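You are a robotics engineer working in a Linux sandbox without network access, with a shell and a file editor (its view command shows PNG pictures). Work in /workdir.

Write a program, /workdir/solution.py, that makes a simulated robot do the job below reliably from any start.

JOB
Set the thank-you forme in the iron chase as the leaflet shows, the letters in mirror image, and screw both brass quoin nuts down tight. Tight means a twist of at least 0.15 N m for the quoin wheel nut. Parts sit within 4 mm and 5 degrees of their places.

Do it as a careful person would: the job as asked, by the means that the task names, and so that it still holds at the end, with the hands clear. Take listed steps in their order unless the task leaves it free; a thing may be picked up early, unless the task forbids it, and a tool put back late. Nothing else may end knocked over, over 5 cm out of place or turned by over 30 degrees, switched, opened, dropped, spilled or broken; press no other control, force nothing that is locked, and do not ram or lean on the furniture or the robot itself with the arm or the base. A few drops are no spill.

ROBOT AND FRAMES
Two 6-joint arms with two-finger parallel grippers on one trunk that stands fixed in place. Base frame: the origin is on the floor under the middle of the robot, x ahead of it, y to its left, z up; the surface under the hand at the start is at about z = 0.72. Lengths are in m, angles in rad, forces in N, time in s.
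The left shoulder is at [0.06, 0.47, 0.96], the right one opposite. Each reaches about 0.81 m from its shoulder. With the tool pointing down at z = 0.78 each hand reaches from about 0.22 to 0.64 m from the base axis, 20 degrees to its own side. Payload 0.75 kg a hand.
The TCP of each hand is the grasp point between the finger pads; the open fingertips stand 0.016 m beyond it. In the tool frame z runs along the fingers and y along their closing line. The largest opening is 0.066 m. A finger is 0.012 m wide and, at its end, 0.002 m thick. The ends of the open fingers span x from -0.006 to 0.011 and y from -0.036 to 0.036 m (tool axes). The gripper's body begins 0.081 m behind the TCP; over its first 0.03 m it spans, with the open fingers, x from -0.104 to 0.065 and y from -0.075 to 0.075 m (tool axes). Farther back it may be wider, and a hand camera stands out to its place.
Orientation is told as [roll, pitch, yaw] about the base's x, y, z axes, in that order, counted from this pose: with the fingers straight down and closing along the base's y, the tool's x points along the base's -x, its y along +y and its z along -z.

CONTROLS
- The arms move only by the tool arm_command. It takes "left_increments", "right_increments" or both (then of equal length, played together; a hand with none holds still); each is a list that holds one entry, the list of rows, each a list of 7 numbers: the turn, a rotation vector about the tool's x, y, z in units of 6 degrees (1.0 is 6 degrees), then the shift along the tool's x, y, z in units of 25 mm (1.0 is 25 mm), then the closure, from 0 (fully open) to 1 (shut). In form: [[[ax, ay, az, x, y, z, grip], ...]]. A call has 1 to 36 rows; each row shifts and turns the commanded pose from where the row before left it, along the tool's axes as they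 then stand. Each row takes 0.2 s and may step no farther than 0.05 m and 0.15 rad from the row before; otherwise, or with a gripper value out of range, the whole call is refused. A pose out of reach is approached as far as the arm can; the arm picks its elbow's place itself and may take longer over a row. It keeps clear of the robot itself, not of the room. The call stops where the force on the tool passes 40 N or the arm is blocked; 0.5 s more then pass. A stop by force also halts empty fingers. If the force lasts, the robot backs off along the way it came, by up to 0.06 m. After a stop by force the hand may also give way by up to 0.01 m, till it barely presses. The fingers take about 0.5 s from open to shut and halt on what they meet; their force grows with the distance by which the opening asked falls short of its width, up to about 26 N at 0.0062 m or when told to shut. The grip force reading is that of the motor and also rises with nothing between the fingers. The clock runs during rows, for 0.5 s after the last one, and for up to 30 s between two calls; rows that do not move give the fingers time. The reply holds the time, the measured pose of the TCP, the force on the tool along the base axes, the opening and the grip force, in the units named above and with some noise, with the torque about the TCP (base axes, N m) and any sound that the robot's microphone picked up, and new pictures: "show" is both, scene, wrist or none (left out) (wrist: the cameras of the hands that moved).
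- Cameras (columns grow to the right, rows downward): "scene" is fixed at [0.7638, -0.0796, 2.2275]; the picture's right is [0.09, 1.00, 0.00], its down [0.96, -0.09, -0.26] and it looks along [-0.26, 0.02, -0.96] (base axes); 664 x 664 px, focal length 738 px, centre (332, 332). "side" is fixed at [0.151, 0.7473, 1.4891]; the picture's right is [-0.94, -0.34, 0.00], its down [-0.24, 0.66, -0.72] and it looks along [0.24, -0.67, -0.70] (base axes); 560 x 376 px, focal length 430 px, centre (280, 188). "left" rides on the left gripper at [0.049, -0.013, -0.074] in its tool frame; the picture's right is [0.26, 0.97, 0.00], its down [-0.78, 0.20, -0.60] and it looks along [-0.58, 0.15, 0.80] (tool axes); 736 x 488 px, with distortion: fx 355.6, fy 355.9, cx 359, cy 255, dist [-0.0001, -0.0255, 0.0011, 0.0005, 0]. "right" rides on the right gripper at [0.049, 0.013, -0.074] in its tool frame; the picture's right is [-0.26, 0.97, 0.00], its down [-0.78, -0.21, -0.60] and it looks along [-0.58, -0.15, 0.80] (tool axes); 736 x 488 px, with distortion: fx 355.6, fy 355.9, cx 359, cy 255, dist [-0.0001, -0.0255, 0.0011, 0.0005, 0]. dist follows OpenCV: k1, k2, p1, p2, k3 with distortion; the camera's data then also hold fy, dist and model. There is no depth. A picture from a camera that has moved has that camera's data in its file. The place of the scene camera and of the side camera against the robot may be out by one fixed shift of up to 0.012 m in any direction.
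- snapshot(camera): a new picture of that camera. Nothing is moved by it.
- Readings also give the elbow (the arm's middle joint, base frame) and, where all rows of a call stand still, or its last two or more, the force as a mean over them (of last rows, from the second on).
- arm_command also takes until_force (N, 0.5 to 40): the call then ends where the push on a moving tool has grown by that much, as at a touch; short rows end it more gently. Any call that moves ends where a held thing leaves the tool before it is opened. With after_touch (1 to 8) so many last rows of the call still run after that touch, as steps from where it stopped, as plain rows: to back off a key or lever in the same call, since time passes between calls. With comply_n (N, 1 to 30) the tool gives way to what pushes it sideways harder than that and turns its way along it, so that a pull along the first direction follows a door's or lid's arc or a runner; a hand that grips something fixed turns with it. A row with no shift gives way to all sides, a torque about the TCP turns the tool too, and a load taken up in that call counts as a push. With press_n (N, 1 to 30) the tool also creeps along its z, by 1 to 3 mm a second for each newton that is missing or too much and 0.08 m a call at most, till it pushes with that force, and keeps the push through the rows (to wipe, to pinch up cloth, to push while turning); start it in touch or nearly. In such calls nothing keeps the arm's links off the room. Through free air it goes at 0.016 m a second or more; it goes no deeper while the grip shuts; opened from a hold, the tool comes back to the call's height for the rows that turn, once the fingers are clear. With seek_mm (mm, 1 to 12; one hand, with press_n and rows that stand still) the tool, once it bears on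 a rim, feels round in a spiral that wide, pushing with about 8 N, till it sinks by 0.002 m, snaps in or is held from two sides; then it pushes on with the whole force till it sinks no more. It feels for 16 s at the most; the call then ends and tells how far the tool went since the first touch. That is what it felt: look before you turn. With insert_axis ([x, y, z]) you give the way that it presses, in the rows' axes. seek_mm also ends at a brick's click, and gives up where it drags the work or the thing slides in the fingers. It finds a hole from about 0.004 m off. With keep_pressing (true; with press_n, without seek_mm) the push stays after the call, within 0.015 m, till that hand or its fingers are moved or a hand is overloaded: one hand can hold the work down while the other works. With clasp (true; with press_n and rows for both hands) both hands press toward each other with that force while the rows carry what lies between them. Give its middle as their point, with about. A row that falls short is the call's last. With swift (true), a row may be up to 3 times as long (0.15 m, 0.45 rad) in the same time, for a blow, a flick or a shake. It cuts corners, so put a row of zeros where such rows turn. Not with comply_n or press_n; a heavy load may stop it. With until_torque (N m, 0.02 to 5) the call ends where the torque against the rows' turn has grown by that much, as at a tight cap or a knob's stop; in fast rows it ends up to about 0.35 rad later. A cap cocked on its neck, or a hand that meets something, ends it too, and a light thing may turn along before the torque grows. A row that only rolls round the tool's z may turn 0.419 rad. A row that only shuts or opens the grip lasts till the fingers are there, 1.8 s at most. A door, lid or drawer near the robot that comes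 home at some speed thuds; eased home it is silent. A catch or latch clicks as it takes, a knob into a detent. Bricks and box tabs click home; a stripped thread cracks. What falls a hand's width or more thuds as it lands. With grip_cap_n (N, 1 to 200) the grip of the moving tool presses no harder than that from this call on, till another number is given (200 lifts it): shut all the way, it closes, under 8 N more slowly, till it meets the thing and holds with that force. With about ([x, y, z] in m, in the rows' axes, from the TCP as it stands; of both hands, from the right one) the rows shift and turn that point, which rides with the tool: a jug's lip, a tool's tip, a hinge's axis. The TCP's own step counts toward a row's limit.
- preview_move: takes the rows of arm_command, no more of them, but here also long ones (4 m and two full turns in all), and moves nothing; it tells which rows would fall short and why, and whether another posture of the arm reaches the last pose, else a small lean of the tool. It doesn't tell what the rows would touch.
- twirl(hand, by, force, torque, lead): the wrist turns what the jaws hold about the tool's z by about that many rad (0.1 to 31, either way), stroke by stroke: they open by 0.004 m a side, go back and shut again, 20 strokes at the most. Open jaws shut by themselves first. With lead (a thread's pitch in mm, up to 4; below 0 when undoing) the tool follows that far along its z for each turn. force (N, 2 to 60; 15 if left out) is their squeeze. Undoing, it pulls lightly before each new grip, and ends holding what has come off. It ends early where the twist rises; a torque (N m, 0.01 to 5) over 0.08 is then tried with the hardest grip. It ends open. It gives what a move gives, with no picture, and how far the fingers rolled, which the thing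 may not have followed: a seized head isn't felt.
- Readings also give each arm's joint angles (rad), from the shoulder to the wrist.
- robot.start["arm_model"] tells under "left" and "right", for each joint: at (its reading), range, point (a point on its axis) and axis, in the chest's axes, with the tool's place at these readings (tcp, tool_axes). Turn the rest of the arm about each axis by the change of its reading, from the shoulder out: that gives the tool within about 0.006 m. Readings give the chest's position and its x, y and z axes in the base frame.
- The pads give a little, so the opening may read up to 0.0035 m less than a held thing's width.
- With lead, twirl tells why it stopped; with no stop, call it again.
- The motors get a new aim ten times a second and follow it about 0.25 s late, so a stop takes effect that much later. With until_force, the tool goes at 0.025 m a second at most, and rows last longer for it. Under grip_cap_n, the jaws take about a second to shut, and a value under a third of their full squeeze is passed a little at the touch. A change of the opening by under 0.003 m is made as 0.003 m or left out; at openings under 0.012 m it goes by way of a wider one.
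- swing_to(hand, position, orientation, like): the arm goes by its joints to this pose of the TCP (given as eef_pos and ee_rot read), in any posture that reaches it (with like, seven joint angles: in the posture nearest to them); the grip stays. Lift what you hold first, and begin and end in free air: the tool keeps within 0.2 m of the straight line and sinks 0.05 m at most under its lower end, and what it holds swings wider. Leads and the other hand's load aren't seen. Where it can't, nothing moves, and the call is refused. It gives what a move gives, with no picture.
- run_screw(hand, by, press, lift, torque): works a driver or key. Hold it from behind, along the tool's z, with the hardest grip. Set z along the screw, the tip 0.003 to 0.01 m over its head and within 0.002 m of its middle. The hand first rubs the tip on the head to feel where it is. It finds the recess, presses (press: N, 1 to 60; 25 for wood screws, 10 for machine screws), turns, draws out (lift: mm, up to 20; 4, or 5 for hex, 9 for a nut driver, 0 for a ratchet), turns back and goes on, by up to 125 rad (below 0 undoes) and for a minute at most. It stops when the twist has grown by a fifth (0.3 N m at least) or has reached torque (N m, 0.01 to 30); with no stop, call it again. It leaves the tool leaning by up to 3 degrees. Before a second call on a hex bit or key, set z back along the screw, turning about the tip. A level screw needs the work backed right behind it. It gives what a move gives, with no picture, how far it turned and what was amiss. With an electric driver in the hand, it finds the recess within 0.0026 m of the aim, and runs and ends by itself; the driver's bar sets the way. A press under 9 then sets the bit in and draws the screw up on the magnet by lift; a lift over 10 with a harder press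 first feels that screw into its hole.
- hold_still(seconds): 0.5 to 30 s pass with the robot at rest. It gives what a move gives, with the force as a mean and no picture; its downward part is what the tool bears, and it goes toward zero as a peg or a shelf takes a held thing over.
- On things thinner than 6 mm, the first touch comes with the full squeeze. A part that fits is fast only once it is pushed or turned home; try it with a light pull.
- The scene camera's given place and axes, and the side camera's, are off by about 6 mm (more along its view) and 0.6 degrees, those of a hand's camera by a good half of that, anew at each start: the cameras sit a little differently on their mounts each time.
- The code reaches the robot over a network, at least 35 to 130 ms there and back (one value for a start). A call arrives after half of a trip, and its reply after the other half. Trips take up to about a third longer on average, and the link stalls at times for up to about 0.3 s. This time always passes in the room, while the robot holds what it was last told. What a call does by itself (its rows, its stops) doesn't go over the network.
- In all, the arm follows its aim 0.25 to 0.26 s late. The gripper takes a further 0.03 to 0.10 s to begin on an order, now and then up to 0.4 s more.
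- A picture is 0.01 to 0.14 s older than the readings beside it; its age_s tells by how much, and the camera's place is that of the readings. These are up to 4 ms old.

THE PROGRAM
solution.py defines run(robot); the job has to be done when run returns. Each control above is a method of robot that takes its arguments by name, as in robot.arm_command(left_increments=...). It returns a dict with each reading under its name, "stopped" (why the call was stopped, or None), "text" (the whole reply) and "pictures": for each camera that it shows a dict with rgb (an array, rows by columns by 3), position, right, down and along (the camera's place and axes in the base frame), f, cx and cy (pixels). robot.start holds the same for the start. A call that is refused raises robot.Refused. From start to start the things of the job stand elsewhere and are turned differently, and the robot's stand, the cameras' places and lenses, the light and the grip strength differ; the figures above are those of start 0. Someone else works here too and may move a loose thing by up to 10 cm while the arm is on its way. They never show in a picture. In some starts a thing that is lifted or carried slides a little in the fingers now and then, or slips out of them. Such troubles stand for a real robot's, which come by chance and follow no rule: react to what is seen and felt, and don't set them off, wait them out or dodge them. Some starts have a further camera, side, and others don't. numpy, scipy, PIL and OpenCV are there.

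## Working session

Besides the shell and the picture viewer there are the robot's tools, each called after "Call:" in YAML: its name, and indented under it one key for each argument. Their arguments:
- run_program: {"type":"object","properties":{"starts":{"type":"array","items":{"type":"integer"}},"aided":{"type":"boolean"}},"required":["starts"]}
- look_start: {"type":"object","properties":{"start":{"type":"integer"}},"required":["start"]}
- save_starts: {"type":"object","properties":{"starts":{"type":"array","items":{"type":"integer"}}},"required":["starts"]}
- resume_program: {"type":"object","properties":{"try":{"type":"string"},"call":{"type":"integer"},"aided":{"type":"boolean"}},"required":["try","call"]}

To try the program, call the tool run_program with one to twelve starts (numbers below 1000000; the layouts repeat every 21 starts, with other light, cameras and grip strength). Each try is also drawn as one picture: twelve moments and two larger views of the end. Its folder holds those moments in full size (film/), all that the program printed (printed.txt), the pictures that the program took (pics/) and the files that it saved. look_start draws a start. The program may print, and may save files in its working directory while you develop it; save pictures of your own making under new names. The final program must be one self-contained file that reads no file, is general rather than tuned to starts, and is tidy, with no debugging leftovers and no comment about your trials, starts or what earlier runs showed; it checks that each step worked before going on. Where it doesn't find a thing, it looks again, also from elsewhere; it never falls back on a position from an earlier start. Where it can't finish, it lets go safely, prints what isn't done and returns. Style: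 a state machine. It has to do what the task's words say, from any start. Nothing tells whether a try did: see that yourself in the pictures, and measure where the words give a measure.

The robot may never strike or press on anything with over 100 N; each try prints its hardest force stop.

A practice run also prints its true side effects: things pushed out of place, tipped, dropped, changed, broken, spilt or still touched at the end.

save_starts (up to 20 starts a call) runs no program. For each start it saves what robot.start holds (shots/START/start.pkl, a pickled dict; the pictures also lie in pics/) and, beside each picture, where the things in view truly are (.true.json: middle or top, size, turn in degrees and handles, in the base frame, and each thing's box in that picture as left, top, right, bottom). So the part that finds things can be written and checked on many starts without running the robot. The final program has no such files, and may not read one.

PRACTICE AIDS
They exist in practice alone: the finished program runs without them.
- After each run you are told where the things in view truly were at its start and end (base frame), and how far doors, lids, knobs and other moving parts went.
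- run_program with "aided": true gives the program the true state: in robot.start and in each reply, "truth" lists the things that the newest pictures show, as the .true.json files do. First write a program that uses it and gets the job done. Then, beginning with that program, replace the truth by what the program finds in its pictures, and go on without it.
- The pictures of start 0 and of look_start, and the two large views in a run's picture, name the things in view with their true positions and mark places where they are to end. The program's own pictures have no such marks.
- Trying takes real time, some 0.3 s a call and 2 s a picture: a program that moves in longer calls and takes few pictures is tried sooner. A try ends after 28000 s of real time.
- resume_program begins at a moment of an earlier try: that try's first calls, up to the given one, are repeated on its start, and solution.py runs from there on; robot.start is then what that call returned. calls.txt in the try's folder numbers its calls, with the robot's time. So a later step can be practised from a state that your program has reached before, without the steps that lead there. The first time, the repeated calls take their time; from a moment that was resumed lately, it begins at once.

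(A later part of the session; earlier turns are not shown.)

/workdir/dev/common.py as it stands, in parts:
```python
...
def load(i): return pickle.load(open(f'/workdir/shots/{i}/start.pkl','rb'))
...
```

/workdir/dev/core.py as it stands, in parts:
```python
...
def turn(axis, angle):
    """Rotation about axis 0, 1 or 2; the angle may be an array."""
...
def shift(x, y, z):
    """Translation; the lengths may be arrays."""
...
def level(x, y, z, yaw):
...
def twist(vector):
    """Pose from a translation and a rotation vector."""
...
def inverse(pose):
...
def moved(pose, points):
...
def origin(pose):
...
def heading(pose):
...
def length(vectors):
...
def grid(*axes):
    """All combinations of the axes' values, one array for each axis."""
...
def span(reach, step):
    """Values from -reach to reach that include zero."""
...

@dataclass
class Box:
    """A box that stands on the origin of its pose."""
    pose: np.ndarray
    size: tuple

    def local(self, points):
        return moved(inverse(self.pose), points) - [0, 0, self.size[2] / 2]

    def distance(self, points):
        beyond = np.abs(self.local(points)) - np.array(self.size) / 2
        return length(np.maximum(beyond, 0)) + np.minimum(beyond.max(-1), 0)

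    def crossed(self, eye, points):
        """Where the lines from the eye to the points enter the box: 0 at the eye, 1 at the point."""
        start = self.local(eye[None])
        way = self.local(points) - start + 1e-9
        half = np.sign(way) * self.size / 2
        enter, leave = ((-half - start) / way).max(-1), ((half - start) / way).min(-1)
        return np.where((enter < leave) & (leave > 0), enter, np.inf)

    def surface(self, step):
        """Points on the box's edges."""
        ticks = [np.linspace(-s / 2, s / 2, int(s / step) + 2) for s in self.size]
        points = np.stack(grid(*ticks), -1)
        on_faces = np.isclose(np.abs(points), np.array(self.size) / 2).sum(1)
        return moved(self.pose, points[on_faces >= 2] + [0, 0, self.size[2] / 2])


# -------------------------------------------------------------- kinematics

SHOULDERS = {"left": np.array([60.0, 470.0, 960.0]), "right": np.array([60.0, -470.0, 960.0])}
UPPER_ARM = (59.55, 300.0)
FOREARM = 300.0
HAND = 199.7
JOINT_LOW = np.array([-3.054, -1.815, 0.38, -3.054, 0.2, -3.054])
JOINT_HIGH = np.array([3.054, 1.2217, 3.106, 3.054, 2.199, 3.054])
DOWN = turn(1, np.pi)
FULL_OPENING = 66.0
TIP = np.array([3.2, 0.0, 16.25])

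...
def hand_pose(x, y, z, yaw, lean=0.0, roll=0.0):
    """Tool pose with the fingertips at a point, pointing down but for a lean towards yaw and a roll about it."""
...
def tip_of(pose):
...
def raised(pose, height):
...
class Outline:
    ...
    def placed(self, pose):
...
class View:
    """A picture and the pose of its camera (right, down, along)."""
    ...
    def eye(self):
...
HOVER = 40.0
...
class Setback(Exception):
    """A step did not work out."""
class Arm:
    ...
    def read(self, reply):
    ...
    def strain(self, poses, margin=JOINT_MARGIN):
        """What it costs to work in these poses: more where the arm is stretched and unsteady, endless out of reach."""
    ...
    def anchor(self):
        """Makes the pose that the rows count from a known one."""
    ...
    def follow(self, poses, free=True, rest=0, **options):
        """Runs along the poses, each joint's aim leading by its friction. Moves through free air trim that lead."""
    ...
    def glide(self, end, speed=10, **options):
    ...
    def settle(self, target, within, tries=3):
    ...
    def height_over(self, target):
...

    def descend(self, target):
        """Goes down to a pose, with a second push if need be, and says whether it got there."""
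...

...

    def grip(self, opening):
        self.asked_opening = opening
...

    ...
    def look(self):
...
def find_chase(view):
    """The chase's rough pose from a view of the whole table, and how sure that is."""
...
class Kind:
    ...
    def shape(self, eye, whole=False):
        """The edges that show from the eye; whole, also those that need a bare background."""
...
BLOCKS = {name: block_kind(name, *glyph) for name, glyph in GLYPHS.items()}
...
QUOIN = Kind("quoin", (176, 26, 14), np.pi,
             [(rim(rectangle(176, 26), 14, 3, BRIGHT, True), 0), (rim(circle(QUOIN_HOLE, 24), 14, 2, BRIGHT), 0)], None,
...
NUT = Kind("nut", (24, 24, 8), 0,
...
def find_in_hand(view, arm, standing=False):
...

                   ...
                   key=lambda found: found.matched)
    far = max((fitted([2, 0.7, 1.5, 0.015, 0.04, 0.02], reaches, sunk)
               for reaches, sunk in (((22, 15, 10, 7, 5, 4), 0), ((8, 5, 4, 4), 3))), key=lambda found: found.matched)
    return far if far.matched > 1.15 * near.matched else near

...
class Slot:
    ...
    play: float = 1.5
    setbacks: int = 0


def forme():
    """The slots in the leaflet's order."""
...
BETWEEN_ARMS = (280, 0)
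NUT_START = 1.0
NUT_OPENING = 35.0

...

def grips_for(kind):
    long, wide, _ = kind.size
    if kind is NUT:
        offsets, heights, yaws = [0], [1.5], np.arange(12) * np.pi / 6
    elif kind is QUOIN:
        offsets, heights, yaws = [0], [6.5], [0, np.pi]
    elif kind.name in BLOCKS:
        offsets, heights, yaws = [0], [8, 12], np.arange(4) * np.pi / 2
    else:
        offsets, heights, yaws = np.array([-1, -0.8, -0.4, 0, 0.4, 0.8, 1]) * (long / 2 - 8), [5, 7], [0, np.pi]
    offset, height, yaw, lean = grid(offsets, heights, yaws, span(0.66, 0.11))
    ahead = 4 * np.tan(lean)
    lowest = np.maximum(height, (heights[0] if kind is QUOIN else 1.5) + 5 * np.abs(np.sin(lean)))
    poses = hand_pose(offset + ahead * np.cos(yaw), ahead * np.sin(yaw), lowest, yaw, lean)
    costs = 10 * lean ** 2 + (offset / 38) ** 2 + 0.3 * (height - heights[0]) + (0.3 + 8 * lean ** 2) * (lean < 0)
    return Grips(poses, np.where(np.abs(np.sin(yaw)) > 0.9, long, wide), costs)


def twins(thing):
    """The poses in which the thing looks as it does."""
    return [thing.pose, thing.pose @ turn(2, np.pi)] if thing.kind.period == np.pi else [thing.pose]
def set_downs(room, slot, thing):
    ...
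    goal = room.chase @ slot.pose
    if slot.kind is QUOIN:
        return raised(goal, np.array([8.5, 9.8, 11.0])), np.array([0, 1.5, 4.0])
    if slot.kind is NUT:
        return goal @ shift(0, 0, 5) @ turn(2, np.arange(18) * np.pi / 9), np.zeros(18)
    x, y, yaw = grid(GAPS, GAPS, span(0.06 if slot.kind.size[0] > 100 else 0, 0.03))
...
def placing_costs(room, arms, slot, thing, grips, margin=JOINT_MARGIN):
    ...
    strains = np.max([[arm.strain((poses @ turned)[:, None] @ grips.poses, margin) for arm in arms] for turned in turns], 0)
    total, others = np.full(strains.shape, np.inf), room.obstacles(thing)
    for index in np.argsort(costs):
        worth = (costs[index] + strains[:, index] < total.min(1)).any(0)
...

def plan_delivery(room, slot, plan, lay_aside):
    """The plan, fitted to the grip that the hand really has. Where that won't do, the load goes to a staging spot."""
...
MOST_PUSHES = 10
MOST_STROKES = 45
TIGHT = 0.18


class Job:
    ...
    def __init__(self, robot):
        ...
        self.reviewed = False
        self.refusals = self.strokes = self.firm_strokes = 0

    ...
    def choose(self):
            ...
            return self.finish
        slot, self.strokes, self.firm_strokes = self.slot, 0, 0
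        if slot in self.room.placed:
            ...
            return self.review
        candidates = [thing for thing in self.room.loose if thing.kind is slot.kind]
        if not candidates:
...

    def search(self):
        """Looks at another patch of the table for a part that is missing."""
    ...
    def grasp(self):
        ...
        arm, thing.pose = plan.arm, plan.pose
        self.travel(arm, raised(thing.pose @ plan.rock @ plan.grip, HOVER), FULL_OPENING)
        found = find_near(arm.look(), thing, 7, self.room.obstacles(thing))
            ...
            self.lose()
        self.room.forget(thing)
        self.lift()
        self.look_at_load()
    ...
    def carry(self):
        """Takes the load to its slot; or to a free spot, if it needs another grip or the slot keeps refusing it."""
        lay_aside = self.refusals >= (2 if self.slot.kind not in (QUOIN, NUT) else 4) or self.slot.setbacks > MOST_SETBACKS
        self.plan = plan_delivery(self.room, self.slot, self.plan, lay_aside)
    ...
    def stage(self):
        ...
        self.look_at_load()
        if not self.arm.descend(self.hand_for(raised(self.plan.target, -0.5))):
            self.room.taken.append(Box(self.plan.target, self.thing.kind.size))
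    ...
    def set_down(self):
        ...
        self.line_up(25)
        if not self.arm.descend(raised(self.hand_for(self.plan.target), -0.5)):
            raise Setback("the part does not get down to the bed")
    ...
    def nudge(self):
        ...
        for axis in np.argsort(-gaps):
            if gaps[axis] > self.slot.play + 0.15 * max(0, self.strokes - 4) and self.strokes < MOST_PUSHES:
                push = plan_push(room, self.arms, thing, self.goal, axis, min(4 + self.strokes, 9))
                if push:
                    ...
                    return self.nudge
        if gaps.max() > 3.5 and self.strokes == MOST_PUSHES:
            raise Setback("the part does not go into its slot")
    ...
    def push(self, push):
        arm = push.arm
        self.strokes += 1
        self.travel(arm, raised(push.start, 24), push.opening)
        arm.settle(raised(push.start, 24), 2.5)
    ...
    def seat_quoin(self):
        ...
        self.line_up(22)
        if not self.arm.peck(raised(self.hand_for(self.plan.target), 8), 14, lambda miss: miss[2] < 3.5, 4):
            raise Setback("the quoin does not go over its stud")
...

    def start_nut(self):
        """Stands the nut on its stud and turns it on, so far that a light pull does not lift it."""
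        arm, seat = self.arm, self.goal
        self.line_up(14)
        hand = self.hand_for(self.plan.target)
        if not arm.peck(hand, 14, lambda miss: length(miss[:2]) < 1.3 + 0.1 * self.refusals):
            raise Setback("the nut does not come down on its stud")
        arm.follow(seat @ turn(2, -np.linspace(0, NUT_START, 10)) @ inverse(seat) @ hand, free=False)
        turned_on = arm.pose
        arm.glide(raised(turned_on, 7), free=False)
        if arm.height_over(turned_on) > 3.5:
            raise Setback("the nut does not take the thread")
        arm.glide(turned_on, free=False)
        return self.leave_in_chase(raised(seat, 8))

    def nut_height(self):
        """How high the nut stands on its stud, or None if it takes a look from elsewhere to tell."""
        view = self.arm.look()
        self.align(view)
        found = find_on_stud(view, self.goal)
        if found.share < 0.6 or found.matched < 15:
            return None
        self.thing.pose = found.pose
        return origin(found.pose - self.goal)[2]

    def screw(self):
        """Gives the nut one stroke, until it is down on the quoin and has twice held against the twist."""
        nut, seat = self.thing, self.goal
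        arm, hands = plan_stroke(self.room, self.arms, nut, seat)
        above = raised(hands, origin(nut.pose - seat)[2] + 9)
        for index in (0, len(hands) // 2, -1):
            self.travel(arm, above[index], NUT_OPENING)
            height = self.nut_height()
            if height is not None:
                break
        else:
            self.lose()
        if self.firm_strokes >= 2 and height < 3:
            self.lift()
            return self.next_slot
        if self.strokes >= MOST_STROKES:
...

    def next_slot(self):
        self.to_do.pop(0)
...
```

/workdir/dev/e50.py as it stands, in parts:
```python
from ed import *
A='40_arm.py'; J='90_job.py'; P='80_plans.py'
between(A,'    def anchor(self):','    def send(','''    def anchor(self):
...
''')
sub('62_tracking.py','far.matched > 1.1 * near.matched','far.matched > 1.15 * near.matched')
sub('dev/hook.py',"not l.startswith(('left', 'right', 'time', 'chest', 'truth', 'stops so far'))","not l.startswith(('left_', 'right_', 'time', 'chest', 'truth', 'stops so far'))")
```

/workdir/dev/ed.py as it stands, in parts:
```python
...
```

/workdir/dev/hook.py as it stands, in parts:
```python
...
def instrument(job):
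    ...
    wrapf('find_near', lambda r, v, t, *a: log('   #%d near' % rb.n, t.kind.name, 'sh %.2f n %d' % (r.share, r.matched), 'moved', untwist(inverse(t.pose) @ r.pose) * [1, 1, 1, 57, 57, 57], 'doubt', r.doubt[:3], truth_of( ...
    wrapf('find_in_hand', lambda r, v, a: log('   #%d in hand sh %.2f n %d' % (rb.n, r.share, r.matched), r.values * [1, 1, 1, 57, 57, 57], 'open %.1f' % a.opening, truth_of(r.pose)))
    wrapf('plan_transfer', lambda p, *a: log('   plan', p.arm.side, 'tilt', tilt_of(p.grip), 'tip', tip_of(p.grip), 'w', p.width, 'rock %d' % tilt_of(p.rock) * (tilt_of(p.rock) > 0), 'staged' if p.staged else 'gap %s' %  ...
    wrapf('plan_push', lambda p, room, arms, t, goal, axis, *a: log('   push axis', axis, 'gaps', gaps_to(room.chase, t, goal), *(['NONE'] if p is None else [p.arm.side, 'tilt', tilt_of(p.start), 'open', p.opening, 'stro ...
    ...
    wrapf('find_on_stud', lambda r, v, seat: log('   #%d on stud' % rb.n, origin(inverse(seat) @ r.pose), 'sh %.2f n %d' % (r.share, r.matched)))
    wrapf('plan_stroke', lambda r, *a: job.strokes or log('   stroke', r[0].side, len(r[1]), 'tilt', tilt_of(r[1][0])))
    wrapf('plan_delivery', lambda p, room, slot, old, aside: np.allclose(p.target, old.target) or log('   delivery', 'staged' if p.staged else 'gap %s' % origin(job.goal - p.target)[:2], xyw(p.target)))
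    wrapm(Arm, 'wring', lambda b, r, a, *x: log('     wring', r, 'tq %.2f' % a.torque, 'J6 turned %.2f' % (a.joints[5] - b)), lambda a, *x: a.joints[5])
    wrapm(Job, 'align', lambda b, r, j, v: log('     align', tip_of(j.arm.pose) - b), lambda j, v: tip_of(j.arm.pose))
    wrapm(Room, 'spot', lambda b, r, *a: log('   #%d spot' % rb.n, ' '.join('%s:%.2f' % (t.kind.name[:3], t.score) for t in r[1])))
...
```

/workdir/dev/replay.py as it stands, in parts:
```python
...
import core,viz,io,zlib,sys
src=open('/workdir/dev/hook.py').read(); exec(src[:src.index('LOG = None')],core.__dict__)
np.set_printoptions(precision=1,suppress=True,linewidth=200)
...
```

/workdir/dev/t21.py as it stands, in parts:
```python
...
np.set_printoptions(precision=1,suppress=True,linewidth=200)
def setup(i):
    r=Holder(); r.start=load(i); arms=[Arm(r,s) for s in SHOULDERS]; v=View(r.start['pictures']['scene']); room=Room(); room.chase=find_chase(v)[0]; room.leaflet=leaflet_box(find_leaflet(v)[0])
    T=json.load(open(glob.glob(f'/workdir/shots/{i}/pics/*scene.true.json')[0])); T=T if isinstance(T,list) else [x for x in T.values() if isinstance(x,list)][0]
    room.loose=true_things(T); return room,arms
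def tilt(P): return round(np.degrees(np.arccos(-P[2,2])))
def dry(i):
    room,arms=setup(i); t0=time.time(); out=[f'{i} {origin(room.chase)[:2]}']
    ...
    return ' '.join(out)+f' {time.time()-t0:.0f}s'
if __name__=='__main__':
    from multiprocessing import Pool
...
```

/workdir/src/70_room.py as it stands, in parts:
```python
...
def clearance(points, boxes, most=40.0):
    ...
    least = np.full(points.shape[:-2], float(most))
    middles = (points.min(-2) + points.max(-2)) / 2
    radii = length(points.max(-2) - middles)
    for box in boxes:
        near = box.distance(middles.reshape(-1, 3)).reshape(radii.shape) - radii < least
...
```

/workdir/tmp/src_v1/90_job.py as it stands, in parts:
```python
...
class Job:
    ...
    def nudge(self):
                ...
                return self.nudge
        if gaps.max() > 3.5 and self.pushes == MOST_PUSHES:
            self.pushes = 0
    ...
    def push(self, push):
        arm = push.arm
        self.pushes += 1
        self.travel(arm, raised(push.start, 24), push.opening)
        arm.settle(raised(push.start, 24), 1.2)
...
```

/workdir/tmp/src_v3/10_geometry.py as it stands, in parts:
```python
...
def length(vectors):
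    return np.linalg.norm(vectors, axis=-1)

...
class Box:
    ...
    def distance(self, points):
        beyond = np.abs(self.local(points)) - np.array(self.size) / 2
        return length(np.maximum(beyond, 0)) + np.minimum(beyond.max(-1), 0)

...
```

View /workdir/tmp/a.png

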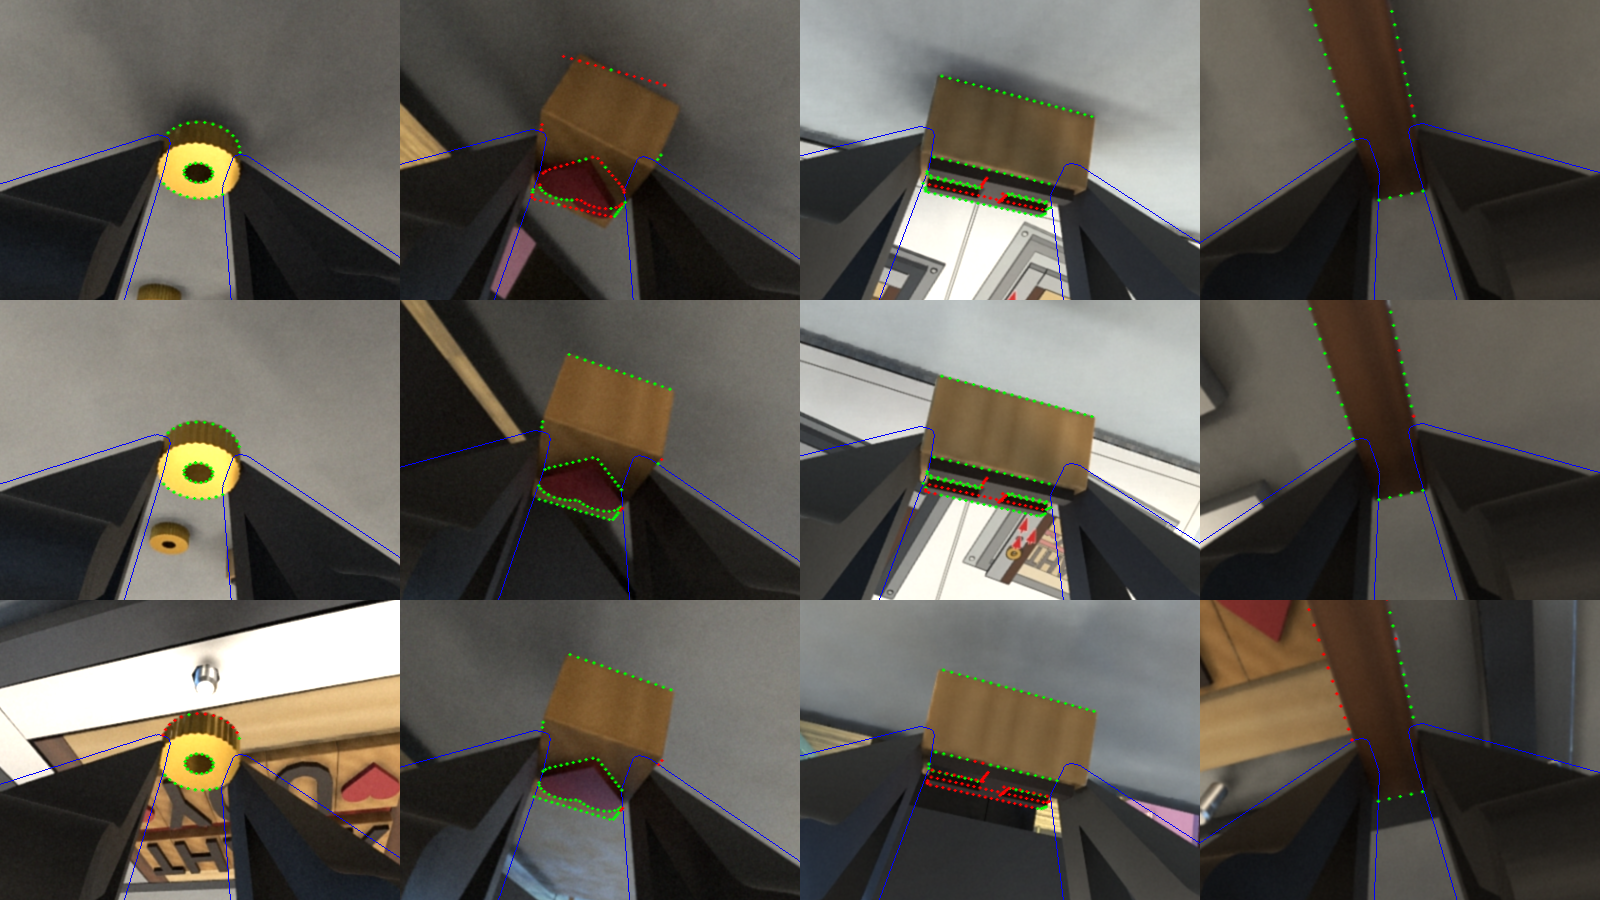

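```bash
cd /workdir/dev; export OMP_NUM_THREADS=1 OPENBLAS_NUM_THREADS=1; python - <<'E'
from ed import *
between('62_tracking.py','    far = max((fitted','    return far if','''    far = fitted([2, 0.7, 1.5, 0.015, 0.04, 0.02], (22, 15, 10, 7, 5, 4))
''')
# arm
between('40_arm.py','    def descend','    def grip(','''    def descend(self, target, within=3.0):
        """Goes down to a pose, with a second push if need be, and says whether it got there."""
        self.glide(target, 4, free=False)
        if self.height_over(target) > 2:
            self.follow(raised(target, -1.5)[None], free=False)
        return self.height_over(target) < within

    def peck(self, target, rise, tries=4):
        """Comes down to a pose, rising and aiming anew for as long as something is in the way."""
        aim = target
        for attempt in range(tries):
            if attempt:
                self.glide(raised(aim, rise), 5)
                self.settle(raised(aim, rise), 1.5, 2)
            self.glide(aim, 4, free=False)
            miss = tip_of(self.pose) - tip_of(target)
            if miss[2] < 3.5:
                return True
            aim = shift(*-0.5 * miss[:2], 0) @ aim
        return False

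    def held_down(self):
        """Whether what the fingers hold stays where it is under a light pull."""
        start = self.pose
        self.glide(raised(start, 7), free=False)
        held = self.height_over(start) < 3.5
        if held:
            self.glide(start, free=False)
        return held

    def wring(self, poses, piece, torque):
        """Turns along the poses, a piece at a time, and counts the pieces that end against so much twist."""
        firm = 0
        for first in range(1, len(poses), piece):
            self.follow(poses[first:first + piece], free=False)
            firm += self.torque > torque
            if firm == 3 or length(tip_of(self.pose) - tip_of(poses[first:first + piece][-1])) > 4:
                break
        return firm

''')
# slots
sub('75_forme.py','''    setbacks: int = 0
''','''    setbacks: int = 0
    turns: int = 0
    firm_readings: int = 0
''')
# plans
between('80_plans.py','def grips_for','def twins','''def grips_for(kind):
    long, wide, _ = kind.size
    if kind is NUT:
        offsets, heights, yaws = [0], [1.5], np.arange(12) * np.pi / 6
    elif kind is QUOIN:
        offsets, heights, yaws = [0, -24, 24], [6.5], [0, np.pi]
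    elif kind.name in BLOCKS:
        offsets, heights, yaws = [0], [8, 12], np.arange(4) * np.pi / 2
    else:
        offsets, heights, yaws = np.array([-1, -0.8, -0.4, 0, 0.4, 0.8, 1]) * (long / 2 - 8), [5, 7], [0, np.pi]
    offset, height, yaw, lean = grid(offsets, heights, yaws, np.arange(-6, 8) * 0.11)
    ahead = 4 * np.tan(lean)
    lowest = np.maximum(height, (heights[0] if kind is QUOIN else 1.5) + 5 * np.abs(np.sin(lean)))
    poses = hand_pose(offset + ahead * np.cos(yaw), ahead * np.sin(yaw), lowest, yaw, lean)
    costs = ((25 if kind is NUT else 10) * lean ** 2 + (0.3 + 8 * lean ** 2) * (lean < 0) + 4 * (lean > 0.7)
             + (offset / (6 if kind is QUOIN else 38)) ** 2 + 0.3 * (height - heights[0]))
    return Grips(poses, np.where((np.abs(np.sin(yaw)) > 0.9) & (kind is not NUT), long, wide), costs)


''')
sub('80_plans.py','''    total, others = np.full(strains.shape, np.inf), room.obstacles(thing)
''','''    if slot.kind is QUOIN:
        strains[:, :, np.abs(tip_of(grips.poses)[:, 0]) > 15] = np.inf
    total, others = np.full(strains.shape, np.inf), room.obstacles(thing)
''')
between('80_plans.py','@dataclass\nclass Transfer','def plan_delivery','''@dataclass
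class Transfer:
    """One arm's pick of a thing at a pose, and where it is taken: to a set-down, or to a staging spot for another pick.

    A thing that lies awkwardly is taken with the hand askew, and the shutting fingers tip and turn it by the skew.
    """
    arm: Arm
    pose: np.ndarray
    skew: np.ndarray
    grip: np.ndarray
    width: float
    opening: float
    target: np.ndarray
    staged: bool


def skews_of(grips, rock, swivel):
    """For each grip, the part's move when the hand is rocked sideways and swivelled about the vertical."""
    feet = level(*tip_of(grips.poses).T[:2], 0, heading(grips.poses))
    return feet @ level(0, 0, grips.widths * abs(rock) / 4, swivel) @ turn(0, rock) @ inverse(feet)


def plan_transfer(room, arms, slot, thing):
    grips, others = grips_for(thing.kind), room.obstacles(thing)
    poses, placing = placing_costs(room, arms, slot, thing, grips)
    spots, spot_costs = staging_spots(room, thing, thing.kind.period)
    onward = 60 + length(origin(spots)[:, :2] - BETWEEN_ARMS) / 20
    at_spots = [arm.strain(spots[:, None] @ grips.poses) for arm in arms]
    for strains, costs in zip(at_spots, placing.min(1, initial=np.inf) + grips.costs):
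        onward = np.minimum(onward, (strains + costs).min(1))
    staging = [strains + (spot_costs + onward + STAGING_COST)[:, None] for strains in at_spots]
    best = np.inf, None
    for (rock, swivel), pose, (index, arm) in itertools.product(SKEWS, twins(thing), enumerate(arms)):
        skews, room_to_turn = skews_of(grips, rock, swivel), APPROACH + 28 * abs(swivel)
        ways = [(spots, staging[index], True)] + [(poses, placing[index], False)] * (rock == swivel == 0)
        picking = grips.costs + arm.strain(pose @ skews @ grips.poses) + 20 * abs(rock) + 10 * abs(swivel)
        picking[(grips.widths > thing.kind.size[1]) & (swivel != 0)] = np.inf
        if min((costs + picking).min(initial=np.inf) for _, costs, _ in ways) >= best[0]:
            continue
        spare = grips.clearance(pose @ skews, room_to_turn, others)
        picking = np.where(spare > 0.5, picking + 0.1 * (6 - spare) ** 2, np.inf)
        if swivel:
            swung = clearance(moved(pose @ skews, Box(np.eye(4), thing.kind.size).surface(10)), others, 1)
            picking += np.where(swung > -10, 1 - swung, np.inf)
        for targets, costs, staged in ways:
            costs = costs + picking
            for target, grip in zip(*np.unravel_index(np.argsort(costs, axis=None)[:40], costs.shape)):
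                if costs[target, grip] < best[0] and (
                        not staged or grips[[grip]].clearance(targets[target], APPROACH, others)[0] > 2):
                    width = grips.widths[grip]
                    best = costs[target, grip], Transfer(arm, pose, skews[grip], grips.poses[grip], width,
                                                         width + room_to_turn, targets[target], staged)
    if best[1] is None:
        raise Setback("no way to take it")
    return best[1]


''')
sub('80_plans.py','''NUT_START = 1.0
''','''SKEWS = sorted(itertools.product(span(0.3, 0.1), span(0.6, 0.3)), key=lambda skew: 2 * abs(skew[0]) + abs(skew[1]))
NUT_START = 1.0
''')
# job
f='90_job.py'
sub(f,'''MOST_STROKES = 45
TIGHT = 0.18
''','''MOST_TURNS = 40
TIGHT = 0.17
# Where a nut is tried on its stud: along the camera's line of sight, which is the least sure, and across it.
NUT_TRIES = [(0, 0), (-1.3, 0), (1.3, 0), (0, -1.2), (0, 1.2), (-2.6, 0), (2.6, 0)]
''')
sub(f,"self.refusals = self.strokes = self.firm_strokes = 0","self.refusals = self.pushes = 0")
sub(f,"slot, self.strokes, self.firm_strokes = self.slot, 0, 0","slot, self.pushes = self.slot, 0")
between(f,"        candidates = [thing for thing in self.room.loose","    def search",'''        if slot.kind is NUT and slot.offered:
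            return self.check_stud
        candidates = sorted((thing for thing in self.room.loose if thing.kind is slot.kind), key=lambda thing: -thing.score)
        if not candidates:
            return self.search
        self.thing = candidates[slot.setbacks // 2 % len(candidates)]
        return self.inspect

''')
sub('75_forme.py','''    turns: int = 0
''','''    offered: bool = False
    turns: int = 0
''')
between(f,"        self.travel(arm, raised(thing.pose @ plan.rock","        self.room.forget(thing)\n        self.lift()",'''        self.travel(arm, raised(thing.pose @ plan.skew @ plan.grip, HOVER), FULL_OPENING)
        found = find_near(arm.look(), thing, 7, self.room.obstacles(thing))
        if min(found.share, found.least_share) < max(0.45 - 0.03 * self.slot.setbacks, 0.3):
            raise Setback("the part does not show under the hand")
        hand = found.pose @ plan.skew @ plan.grip
        above = raised(hand, max(thing.kind.size[2] + 5 - tip_of(plan.grip)[2], 0))
        arm.asked_opening = plan.opening
        arm.glide(above)
        arm.settle(above, 2.5)
        if not arm.descend(hand):
            raise Setback("the fingers do not get down beside the part")
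        arm.settle(hand, 2, 2)
        arm.grip(0)
        arm.load, arm.in_hand = thing, centred(inverse(arm.pose) @ found.pose @ plan.skew, plan.grip)
        self.check_hold()
        found = find_in_hand(arm.look(), arm, standing=True)
        if found.share < 0.45 - 0.05 * self.slot.setbacks:
            self.lose()
        arm.in_hand = inverse(arm.pose) @ found.pose
''')
sub(f,"self.refusals >= (2 if self.slot.kind not in (QUOIN, NUT) else 4)","self.refusals >= (4 if self.slot.kind is QUOIN else 2)")
sub(f,"self.arm.descend(self.hand_for(raised(self.plan.target, -0.5)))","self.arm.descend(self.hand_for(raised(self.plan.target, -0.5)), 6)")
sub(f,"self.arm.descend(raised(self.hand_for(self.plan.target), -0.5))","self.arm.descend(raised(self.hand_for(self.plan.target), -0.5), 6)")
sub(f,"""0.15 * max(0, self.strokes - 4) and self.strokes < MOST_PUSHES""","""0.15 * max(0, self.pushes - 4) and self.pushes < MOST_PUSHES""")
sub(f,"min(4 + self.strokes, 9)","min(4 + self.pushes, 9)")
sub(f,"self.strokes == MOST_PUSHES","self.pushes == MOST_PUSHES")
sub(f,"""        self.strokes += 1
        self.travel(arm, raised(push""","""        self.pushes += 1
        self.travel(arm, raised(push""")
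sub(f,"8), 14, lambda miss: miss[2] < 3.5, 4):","8), 14):")
between(f,"    def start_nut","    def next_slot",'''    def start_nut(self):
        """Stands the nut on its stud and turns it on, so far that a light pull does not lift it."""
        arm, self.slot.offered = self.arm, True
        for attempt, offset in enumerate(NUT_TRIES):
            if attempt % 3 == 0:
                self.look_at_load()
            sight = (self.plan.target - self.hand_for(self.plan.target) @ arm.mount)[:2, 3]
            nut = shift(*np.array([sight, [-sight[1], sight[0]]]).T @ offset / length(sight), 0) @ self.plan.target
            arm.glide(self.hand_for(raised(nut, 10)))
            arm.settle(self.hand_for(raised(nut, 10)), 1.5, 2)
            arm.glide(self.hand_for(nut), 4, free=False)
            arm.follow(self.hand_for(nut @ turn(2, -np.linspace(0, NUT_START, 10))), free=False)
            if arm.held_down():
                return self.leave_in_chase(raised(self.goal, 8))
            self.lift(5)
        raise Setback("the nut does not take the thread")

    def check_stud(self):
        """Sees whether a nut that was lost near the stud is on it after all."""
        sights = Box(self.goal, NUT.size).surface(50)
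        view = self.view_from_above(self.nearest_arm(origin(self.goal)), sights, 170)
        self.slot.offered = False
        found = view and find_on_stud(view, self.goal)
        if found and found.share > 0.6 and found.matched > 15:
            self.room.placed[self.slot] = Thing(NUT, found.pose)
        return self.choose

    def nut_height(self):
        """How high the nut stands on its stud, or None if it takes a look from elsewhere to tell."""
        found = find_on_stud(self.arm.look(), self.goal)
        if found.share < 0.6 or found.matched < 15:
            return None
        self.thing.pose = found.pose
        return origin(found.pose - self.goal)[2]

    def screw(self):
        """Gives the nut one more turn, until it is down on the quoin and has held against the twist in two grips."""
        slot, nut, seat = self.slot, self.thing, self.goal
        arm, hands = plan_stroke(self.room, self.arms, nut, seat)
        above = raised(hands, origin(nut.pose - seat)[2] + 9)
        for index in (0, len(hands) // 2, -1):
            self.travel(arm, above[index], NUT_OPENING)
            height = self.nut_height()
            if height is not None:
                break
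        else:
            self.lose()
        tight = slot.firm_readings >= 5 and height < 3
        if tight or slot.turns == MOST_TURNS:
            if not tight:
                print("Not done: a nut does not feel tight")
            self.lift()
            return self.next_slot
        slot.turns += 1
        if index:
            self.travel(arm, above[0])
        hands = raised(hands, max(0, height - 1))
        arm.descend(hands[0])
        arm.settle(hands[0], 2.5)
        if arm.miss(hands[0]) < 4:
            arm.grip(0)
            if abs(arm.opening - NUT.size[1]) < 3.5:
                firm = arm.wring(hands, len(hands) if height > 2.2 else 3, TIGHT)
                slot.firm_readings += firm * (height < 3)
            arm.grip(NUT_OPENING)
            arm.anchor()
        return self.screw

''')
sub('dev/hook.py',"lambda r, v, a: log('   #%d in hand","lambda r, v, a, **k: log('   #%d in hand")
sub('dev/hook.py',"'rock %d' % tilt_of(p.rock) * (tilt_of(p.rock) > 0)","'skew %d %.0f' % (tilt_of(p.skew), np.degrees(heading(p.skew))) * (not np.allclose(p.skew, np.eye(4)))")
sub('dev/hook.py',"job.strokes or log","job.slot.turns or log")
sub('dev/hook.py',"    wrapm(Job, 'align'","    wrapm(Arm, 'held_down', lambda b, r, a: log('     held', r))\n    wrapm(Job, 'align'")
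E
python build.py; grep -n "strokes\|\.rock" core.py | head; cat > t62.py <<'E'
from replay import *
from core import *
import core,time
def tilt(P): return round(np.degrees(np.arccos(abs(P[2,2]))))
for run,n in (('017_start4',None),('016_start10',None),('017_start8',None)):
    import re
    T=Try(run); L=open(f'/workdir/runs/{run}/log.txt').read(); m=re.search(r'!! #(\d+) grasp: no way',L)
    if not m: print(run,'none'); continue
    j=state(T,int(m.group(1)),'grasp'); t0=time.time()
    try:
        p=plan_transfer(j.room,j.arms,j.slot,j.thing); print(run,j.thing.kind.name,origin(j.thing.pose),p.arm.side,'lean',tilt(p.grip),'tip',tip_of(p.grip),'skew',tilt(p.skew),np.degrees(heading(p.skew)).round(),p.opening,p.staged,origin(p.target),round(time.time()-t0,1))
    except Setback as e: print(run,e)
E
python t62.py
```

```text
Traceback (most recent call last):
  File "/workdir/dev/t62.py", line 11, in <module>
    p=plan_transfer(j.room,j.arms,j.slot,j.thing); print(run,j.thing.kind.name,origin(j.thing.pose),p.arm.side,'lean',tilt(p.grip),'tip',tip_of(p.grip),'skew',tilt(p.skew),np.degrees(heading(p.skew)).round(),p.opening,p.staged,origin(p.target),round(time.time()-t0,1))
  File "/workdir/dev/core.py", line 1375, in plan_transfer
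    ways = [(spots, staging[index], True)] + [(poses, placing[index], False)] * (rock == swivel == 0)
                                             ~~~~~~~~~~~~~~~~~~~~~~~~~~~~~~~~~^~~~~~~~~~~~~~~~~~~~~~~
TypeError: can't multiply sequence by non-int of type 'numpy.bool'
```

```bash
cd /workdir/dev; export OMP_NUM_THREADS=1 OPENBLAS_NUM_THREADS=1; python - <<'E'
from ed import *
sub('80_plans.py',"ways = [(spots, staging[index], True)] + [(poses, placing[index], False)] * (rock == swivel == 0)","ways = [(spots, staging[index], True), (poses, placing[index], False)][:1 if rock or swivel else 2]")
E
python build.py; python t62.py; cat > t63.py <<'E'
"""Can every kind be taken wherever it may lie?"""
from t21 import *
import core
from multiprocessing import Pool
def one(seed):
    rng=np.random.default_rng(seed); room,arms=setup([0,3,5,8,10,12][seed%6]); room.loose=[]; F=forme(); slot=F[[0,1,2,7,15,17,4][seed%7]]
    for s in F[:F.index(slot)]: room.placed[s]=Thing(s.kind,room.chase@s.pose)
    while True:
        mode=rng.integers(3)
        if mode<2:
            r=rng.uniform(660,730); a=rng.uniform(-1.2,1.2); p=SHOULDERS[rng.choice(['left','right'])][:2]+r*np.array([np.cos(a),np.sin(a)])
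        else: p=np.array([rng.uniform(190,250),rng.uniform(-600,600)])
        rr=min(length(p-s[:2]) for s in SHOULDERS.values()); t=Thing(slot.kind,level(*p,720,rng.uniform(-3.14,3.14)),1.)
        pts=t.box.surface(10)
        if (mode==2 or rr>660) and abs(p[1])<640 and pts[:,0].min()>168 and clearance(pts[None],[room.bed(),room.leaflet])[0]>15: break
    room.loose=[t]; t0=time.time(); s=''
    try:
        for k in range(4):
            q=plan_transfer(room,arms,slot,t); s+=f'{q.arm.side[0]}{tilt(q.grip)}/{np.degrees(np.arccos(min(1,q.skew[2,2]))):.0f}/{np.degrees(heading(q.skew)):.0f}/o{tip_of(q.grip)[0]:.0f} '; t.pose=q.target
            if not q.staged: break
    except Setback: s+='FAIL'
    return slot.kind.name[:5],p.round().tolist(),round(rr),s,round(time.time()-t0,1)
if __name__=='__main__':
    R=Pool(2).map(one,range(int(sys.argv[1])))
    print(len(R),'fails',sum('FAIL' in r[3] for r in R),'mean time',np.mean([r[4] for r in R]))
    for r in sorted(R,key=lambda r:r[2]):
        if 'FAIL' in r[3] or r[3].count(' ')>3: print(r)
    print([r for r in R if r[0]=='quoin'][:14])
E
timeout 560 python t63.py 140
```

```text
017_start4 quoin [ 711.8 -266.   720. ] right lean 25 tip [1.9 0.  8.6] skew 17 34.0 54.8 True [279. -20. 720.] 0.9
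016_start10 quoin [ 722.3 -201.1  720. ] right lean 38 tip [-20.9   0.    9.6] skew 0 -0.0 38.0 True [ 247. -180.  720.] 0.8
017_start8 heart [193.2 254.4 720. ] left lean 44 tip [3.9 0.  8. ] skew 0 34.0 56.8 True [ 279. -100.  720.] 3.6
```

```bash
cd /workdir/dev; export OMP_NUM_THREADS=1 OPENBLAS_NUM_THREADS=1; timeout 200 python - <<'E'
from t63 import *
for s in range(10):
    t=time.time(); print(one(s),round(time.time()-t,1),flush=True)
E
```

```text
('narro', [241.0, -560.0], 202, 'r6/11/0/o26 l19/0/-0/o-25 ', 10.7) 15.7
('wide ', [603.0, -92.0], 662, 'r19/0/-0/o-24 l0/0/-0/o26 ', 10.3) 14.3
('K', [208.0, 377.0], 175, 'l32/0/-17/o2 l6/0/-0/o-0 ', 5.3) 11.5
('regle', [718.0, -577.0], 667, 'r13/17/0/o25 r13/0/-0/o1 ', 22.4) 29.9
('quoin', [226.0, -148.0], 362, 'r25/17/-0/o2 r0/0/-0/o0 ', 6.2) 13.5
('nut', [238.0, 18.0], 486, 'l19/0/-0/o-0 ', 1.2) 10.6
('A', [704.0, -184.0], 704, 'r38/0/-0/o0 ', 5.5) 15.5
('narro', [244.0, 331.0], 231, 'l13/11/-0/o1 l0/0/-0/o0 ', 20.0) 29.9
('wide ', [249.0, -218.0], 316, 'r32/0/-0/o-49 ', 5.5) 11.8
('K', [719.0, -303.0], 680, 'r32/0/-0/o-0 l19/0/-0/o-0 ', 7.1) 15.6
```

```bash
cd /workdir/dev; export OMP_NUM_THREADS=1 OPENBLAS_NUM_THREADS=1; ps aux --sort=-%cpu | head -5; timeout 200 python - <<'E' 2>&1 | head -40
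from t63 import *
import cProfile,pstats
cProfile.run('print(one(3))','/workdir/tmp/prof'); pstats.Stats('/workdir/tmp/prof').sort_stats('cumtime').print_stats(18)
E
```

```text
USER       PID %CPU %MEM    VSZ   RSS TTY      STAT START   TIME COMMAND
root      3230  0.6  0.0      0     0 ?        I    09:18   3:31 [kdamond.0]
root         1  0.4  0.3  66308 13984 ?        S<Ll 07:39   3:04 /process_api --firecracker-init --addr 0.0.0.0:2024 --max-ws-buffer-size 32768 --block-local-connections --log-vsock-port 5002 --control-vsock-port 5001 --listen-vsock-port 2024 --tcp-readiness-only --auth-required
root        43  0.0  0.0      0     0 ?        SN   07:39   0:07 [khugepaged]
('regle', [718.0, -577.0], 667, 'r13/17/0/o25 r13/0/-0/o1 ', 28.9)
Tue Dec 29 18:14:32 2026    /workdir/tmp/prof

         2111982 function calls (2111962 primitive calls) in 38.938 seconds

   Ordered by: cumulative time
   List reduced from 316 to 18 due to restriction <18>

   ncalls  tottime  percall  cumtime  percall filename:lineno(function)
        1    0.000    0.000   38.939   38.939 {built-in method builtins.exec}
        1    0.001    0.001   38.939   38.939 <string>:1(<module>)
        1    0.001    0.001   38.938   38.938 /workdir/dev/t63.py:5(one)
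        2    0.607    0.303   28.857   14.429 /workdir/dev/core.py:1363(plan_transfer)
        2    0.125    0.063   19.282    9.641 /workdir/dev/core.py:1315(placing_costs)
     1401    0.591    0.000   17.717    0.013 /workdir/dev/core.py:1090(clearance)
      698    0.065    0.000   17.672    0.025 /workdir/dev/core.py:1258(clearance)
    37668    1.831    0.000   14.996    0.000 /workdir/dev/core.py:101(distance)
   122269   11.148    0.000   11.148    0.000 {method 'reduce' of 'numpy.ufunc' objects}
        1    0.001    0.001   10.075   10.075 /workdir/dev/t21.py:5(setup)
      288    0.228    0.001    8.654    0.030 /workdir/dev/core.py:536(strain)
        1    0.057    0.057    7.403    7.403 /workdir/dev/core.py:704(find_chase)
      576    1.143    0.002    7.368    0.013 /workdir/dev/core.py:525(joints_for)
       11    0.107    0.010    7.284    0.662 /workdir/dev/core.py:696(frame_scores)
    40502    0.049    0.000    6.897    0.000 {method 'max' of 'numpy.ndarray' objects}
      578    2.858    0.005    6.196    0.011 /workdir/dev/core.py:146(backward)
       69    4.393    0.064    5.625    0.082 /workdir/dev/core.py:276(project)
```

```bash
cd /workdir/dev; export OMP_NUM_THREADS=1 OPENBLAS_NUM_THREADS=1; python - <<'E'
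from ed import *
sub('10_geometry.py','return np.linalg.norm(vectors, axis=-1)','return np.sqrt(np.einsum("...i,...i", vectors, vectors))')
sub('10_geometry.py','''        return length(np.maximum(beyond, 0)) + np.minimum(beyond.max(-1), 0)''','''        most = np.maximum(np.maximum(beyond[..., 0], beyond[..., 1]), beyond[..., 2])
        return length(np.maximum(beyond, 0)) + np.minimum(most, 0)''')
sub('70_room.py','''    middles = (points.min(-2) + points.max(-2)) / 2
    radii = length(points.max(-2) - middles)
''','''    middles = np.einsum("...ij->...j", points) / points.shape[-2]
    radii = length(points - middles[..., None, :]).max(-1)
''')
s=open('t21.py').read()
s=s.replace("def setup(i):\n","def setup(i):\n    f=f'/workdir/tmp/setup{i}.pkl'\n    if not os.path.exists(f):\n        v=View(load(i)['pictures']['scene']); pickle.dump((find_chase(v)[0],find_leaflet(v)[0]),open(f,'wb'))\n    C,Lf=pickle.load(open(f,'rb'))\n").replace("room.chase=find_chase(v)[0]; room.leaflet=leaflet_box(find_leaflet(v)[0])","room.chase=C; room.leaflet=leaflet_box(Lf)")
open('t21.py','w').write(s)
E
python build.py; timeout 200 python - <<'E' 2>&1 | grep -v "^$" | cut -c1-120 | head -20
from t63 import *
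import cProfile,pstats
for i in (0,3,5,8,10,12): setup(i)
cProfile.run('print(one(3))','/workdir/tmp/prof'); pstats.Stats('/workdir/tmp/prof').sort_stats('tottime').print_stats(10)
E
timeout 480 python t63.py 140
```

```text
('regle', [718.0, -577.0], 667, 'r13/17/0/o25 r13/0/-0/o1 ', 34.4)
Tue Dec 29 18:16:24 2026    /workdir/tmp/prof
         1941754 function calls (1941752 primitive calls) in 34.370 seconds
   Ordered by: internal time
   List reduced from 242 to 10 due to restriction <10>
   ncalls  tottime  percall  cumtime  percall filename:lineno(function)
      578    4.603    0.008    9.989    0.017 /workdir/dev/core.py:147(backward)
    38891    4.395    0.000    4.567    0.000 /workdir/dev/core.py:62(moved)
    37471    3.929    0.000   14.194    0.000 /workdir/dev/core.py:101(distance)
     2022    2.143    0.001    2.143    0.001 {method 'repeat' of 'numpy.ndarray' objects}
    40857    2.112    0.000    2.112    0.000 {built-in method numpy._core._multiarray_umath.c_einsum}
    41861    1.908    0.000    1.908    0.000 {method 'reduce' of 'numpy.ufunc' objects}
    37471    1.833    0.000    7.795    0.000 /workdir/dev/core.py:98(local)
     2623    1.792    0.001    4.008    0.002 /workdir/dev/core.py:20(turn)
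      576    1.522    0.003   11.560    0.020 /workdir/dev/core.py:526(joints_for)
     1401    1.278    0.001   16.592    0.012 /workdir/dev/core.py:1091(clearance)
Still running in the background as job /tmp/bash_jobs.1000/76a2a371da6d (pid 7529).
```

```bash
cd /workdir/dev; export OMP_NUM_THREADS=1 OPENBLAS_NUM_THREADS=1; pgrep -af "python" | grep -v versions | cut -c1-100; free -m; timeout 100 python - <<'E'
from t63 import *
import resource
for k in range(2):
    a=resource.getrusage(0); t=time.time(); r=one(3); b=resource.getrusage(0)
    print(r,'user %.1f sys %.1f faults %d'%(b.ru_utime-a.ru_utime,b.ru_stime-a.ru_stime,b.ru_minflt-a.ru_minflt),flush=True)
E
grep -a "cpu" ../runs/017_start13/log.txt | tail -1
```

```text
               total        used        free      shared  buff/cache   available
Mem:            3984         303        3733          13         143        3680
Swap:              0           0           0
('regle', [718.0, -577.0], 667, 'r13/17/0/o25 r13/0/-0/o1 ', 19.4) user 13.6 sys 2.5 faults 124998
('regle', [718.0, -577.0], 667, 'r13/17/0/o25 r13/0/-0/o1 ', 23.2) user 14.0 sys 2.4 faults 110108
#1509 t3096 cpu367 finish 
```

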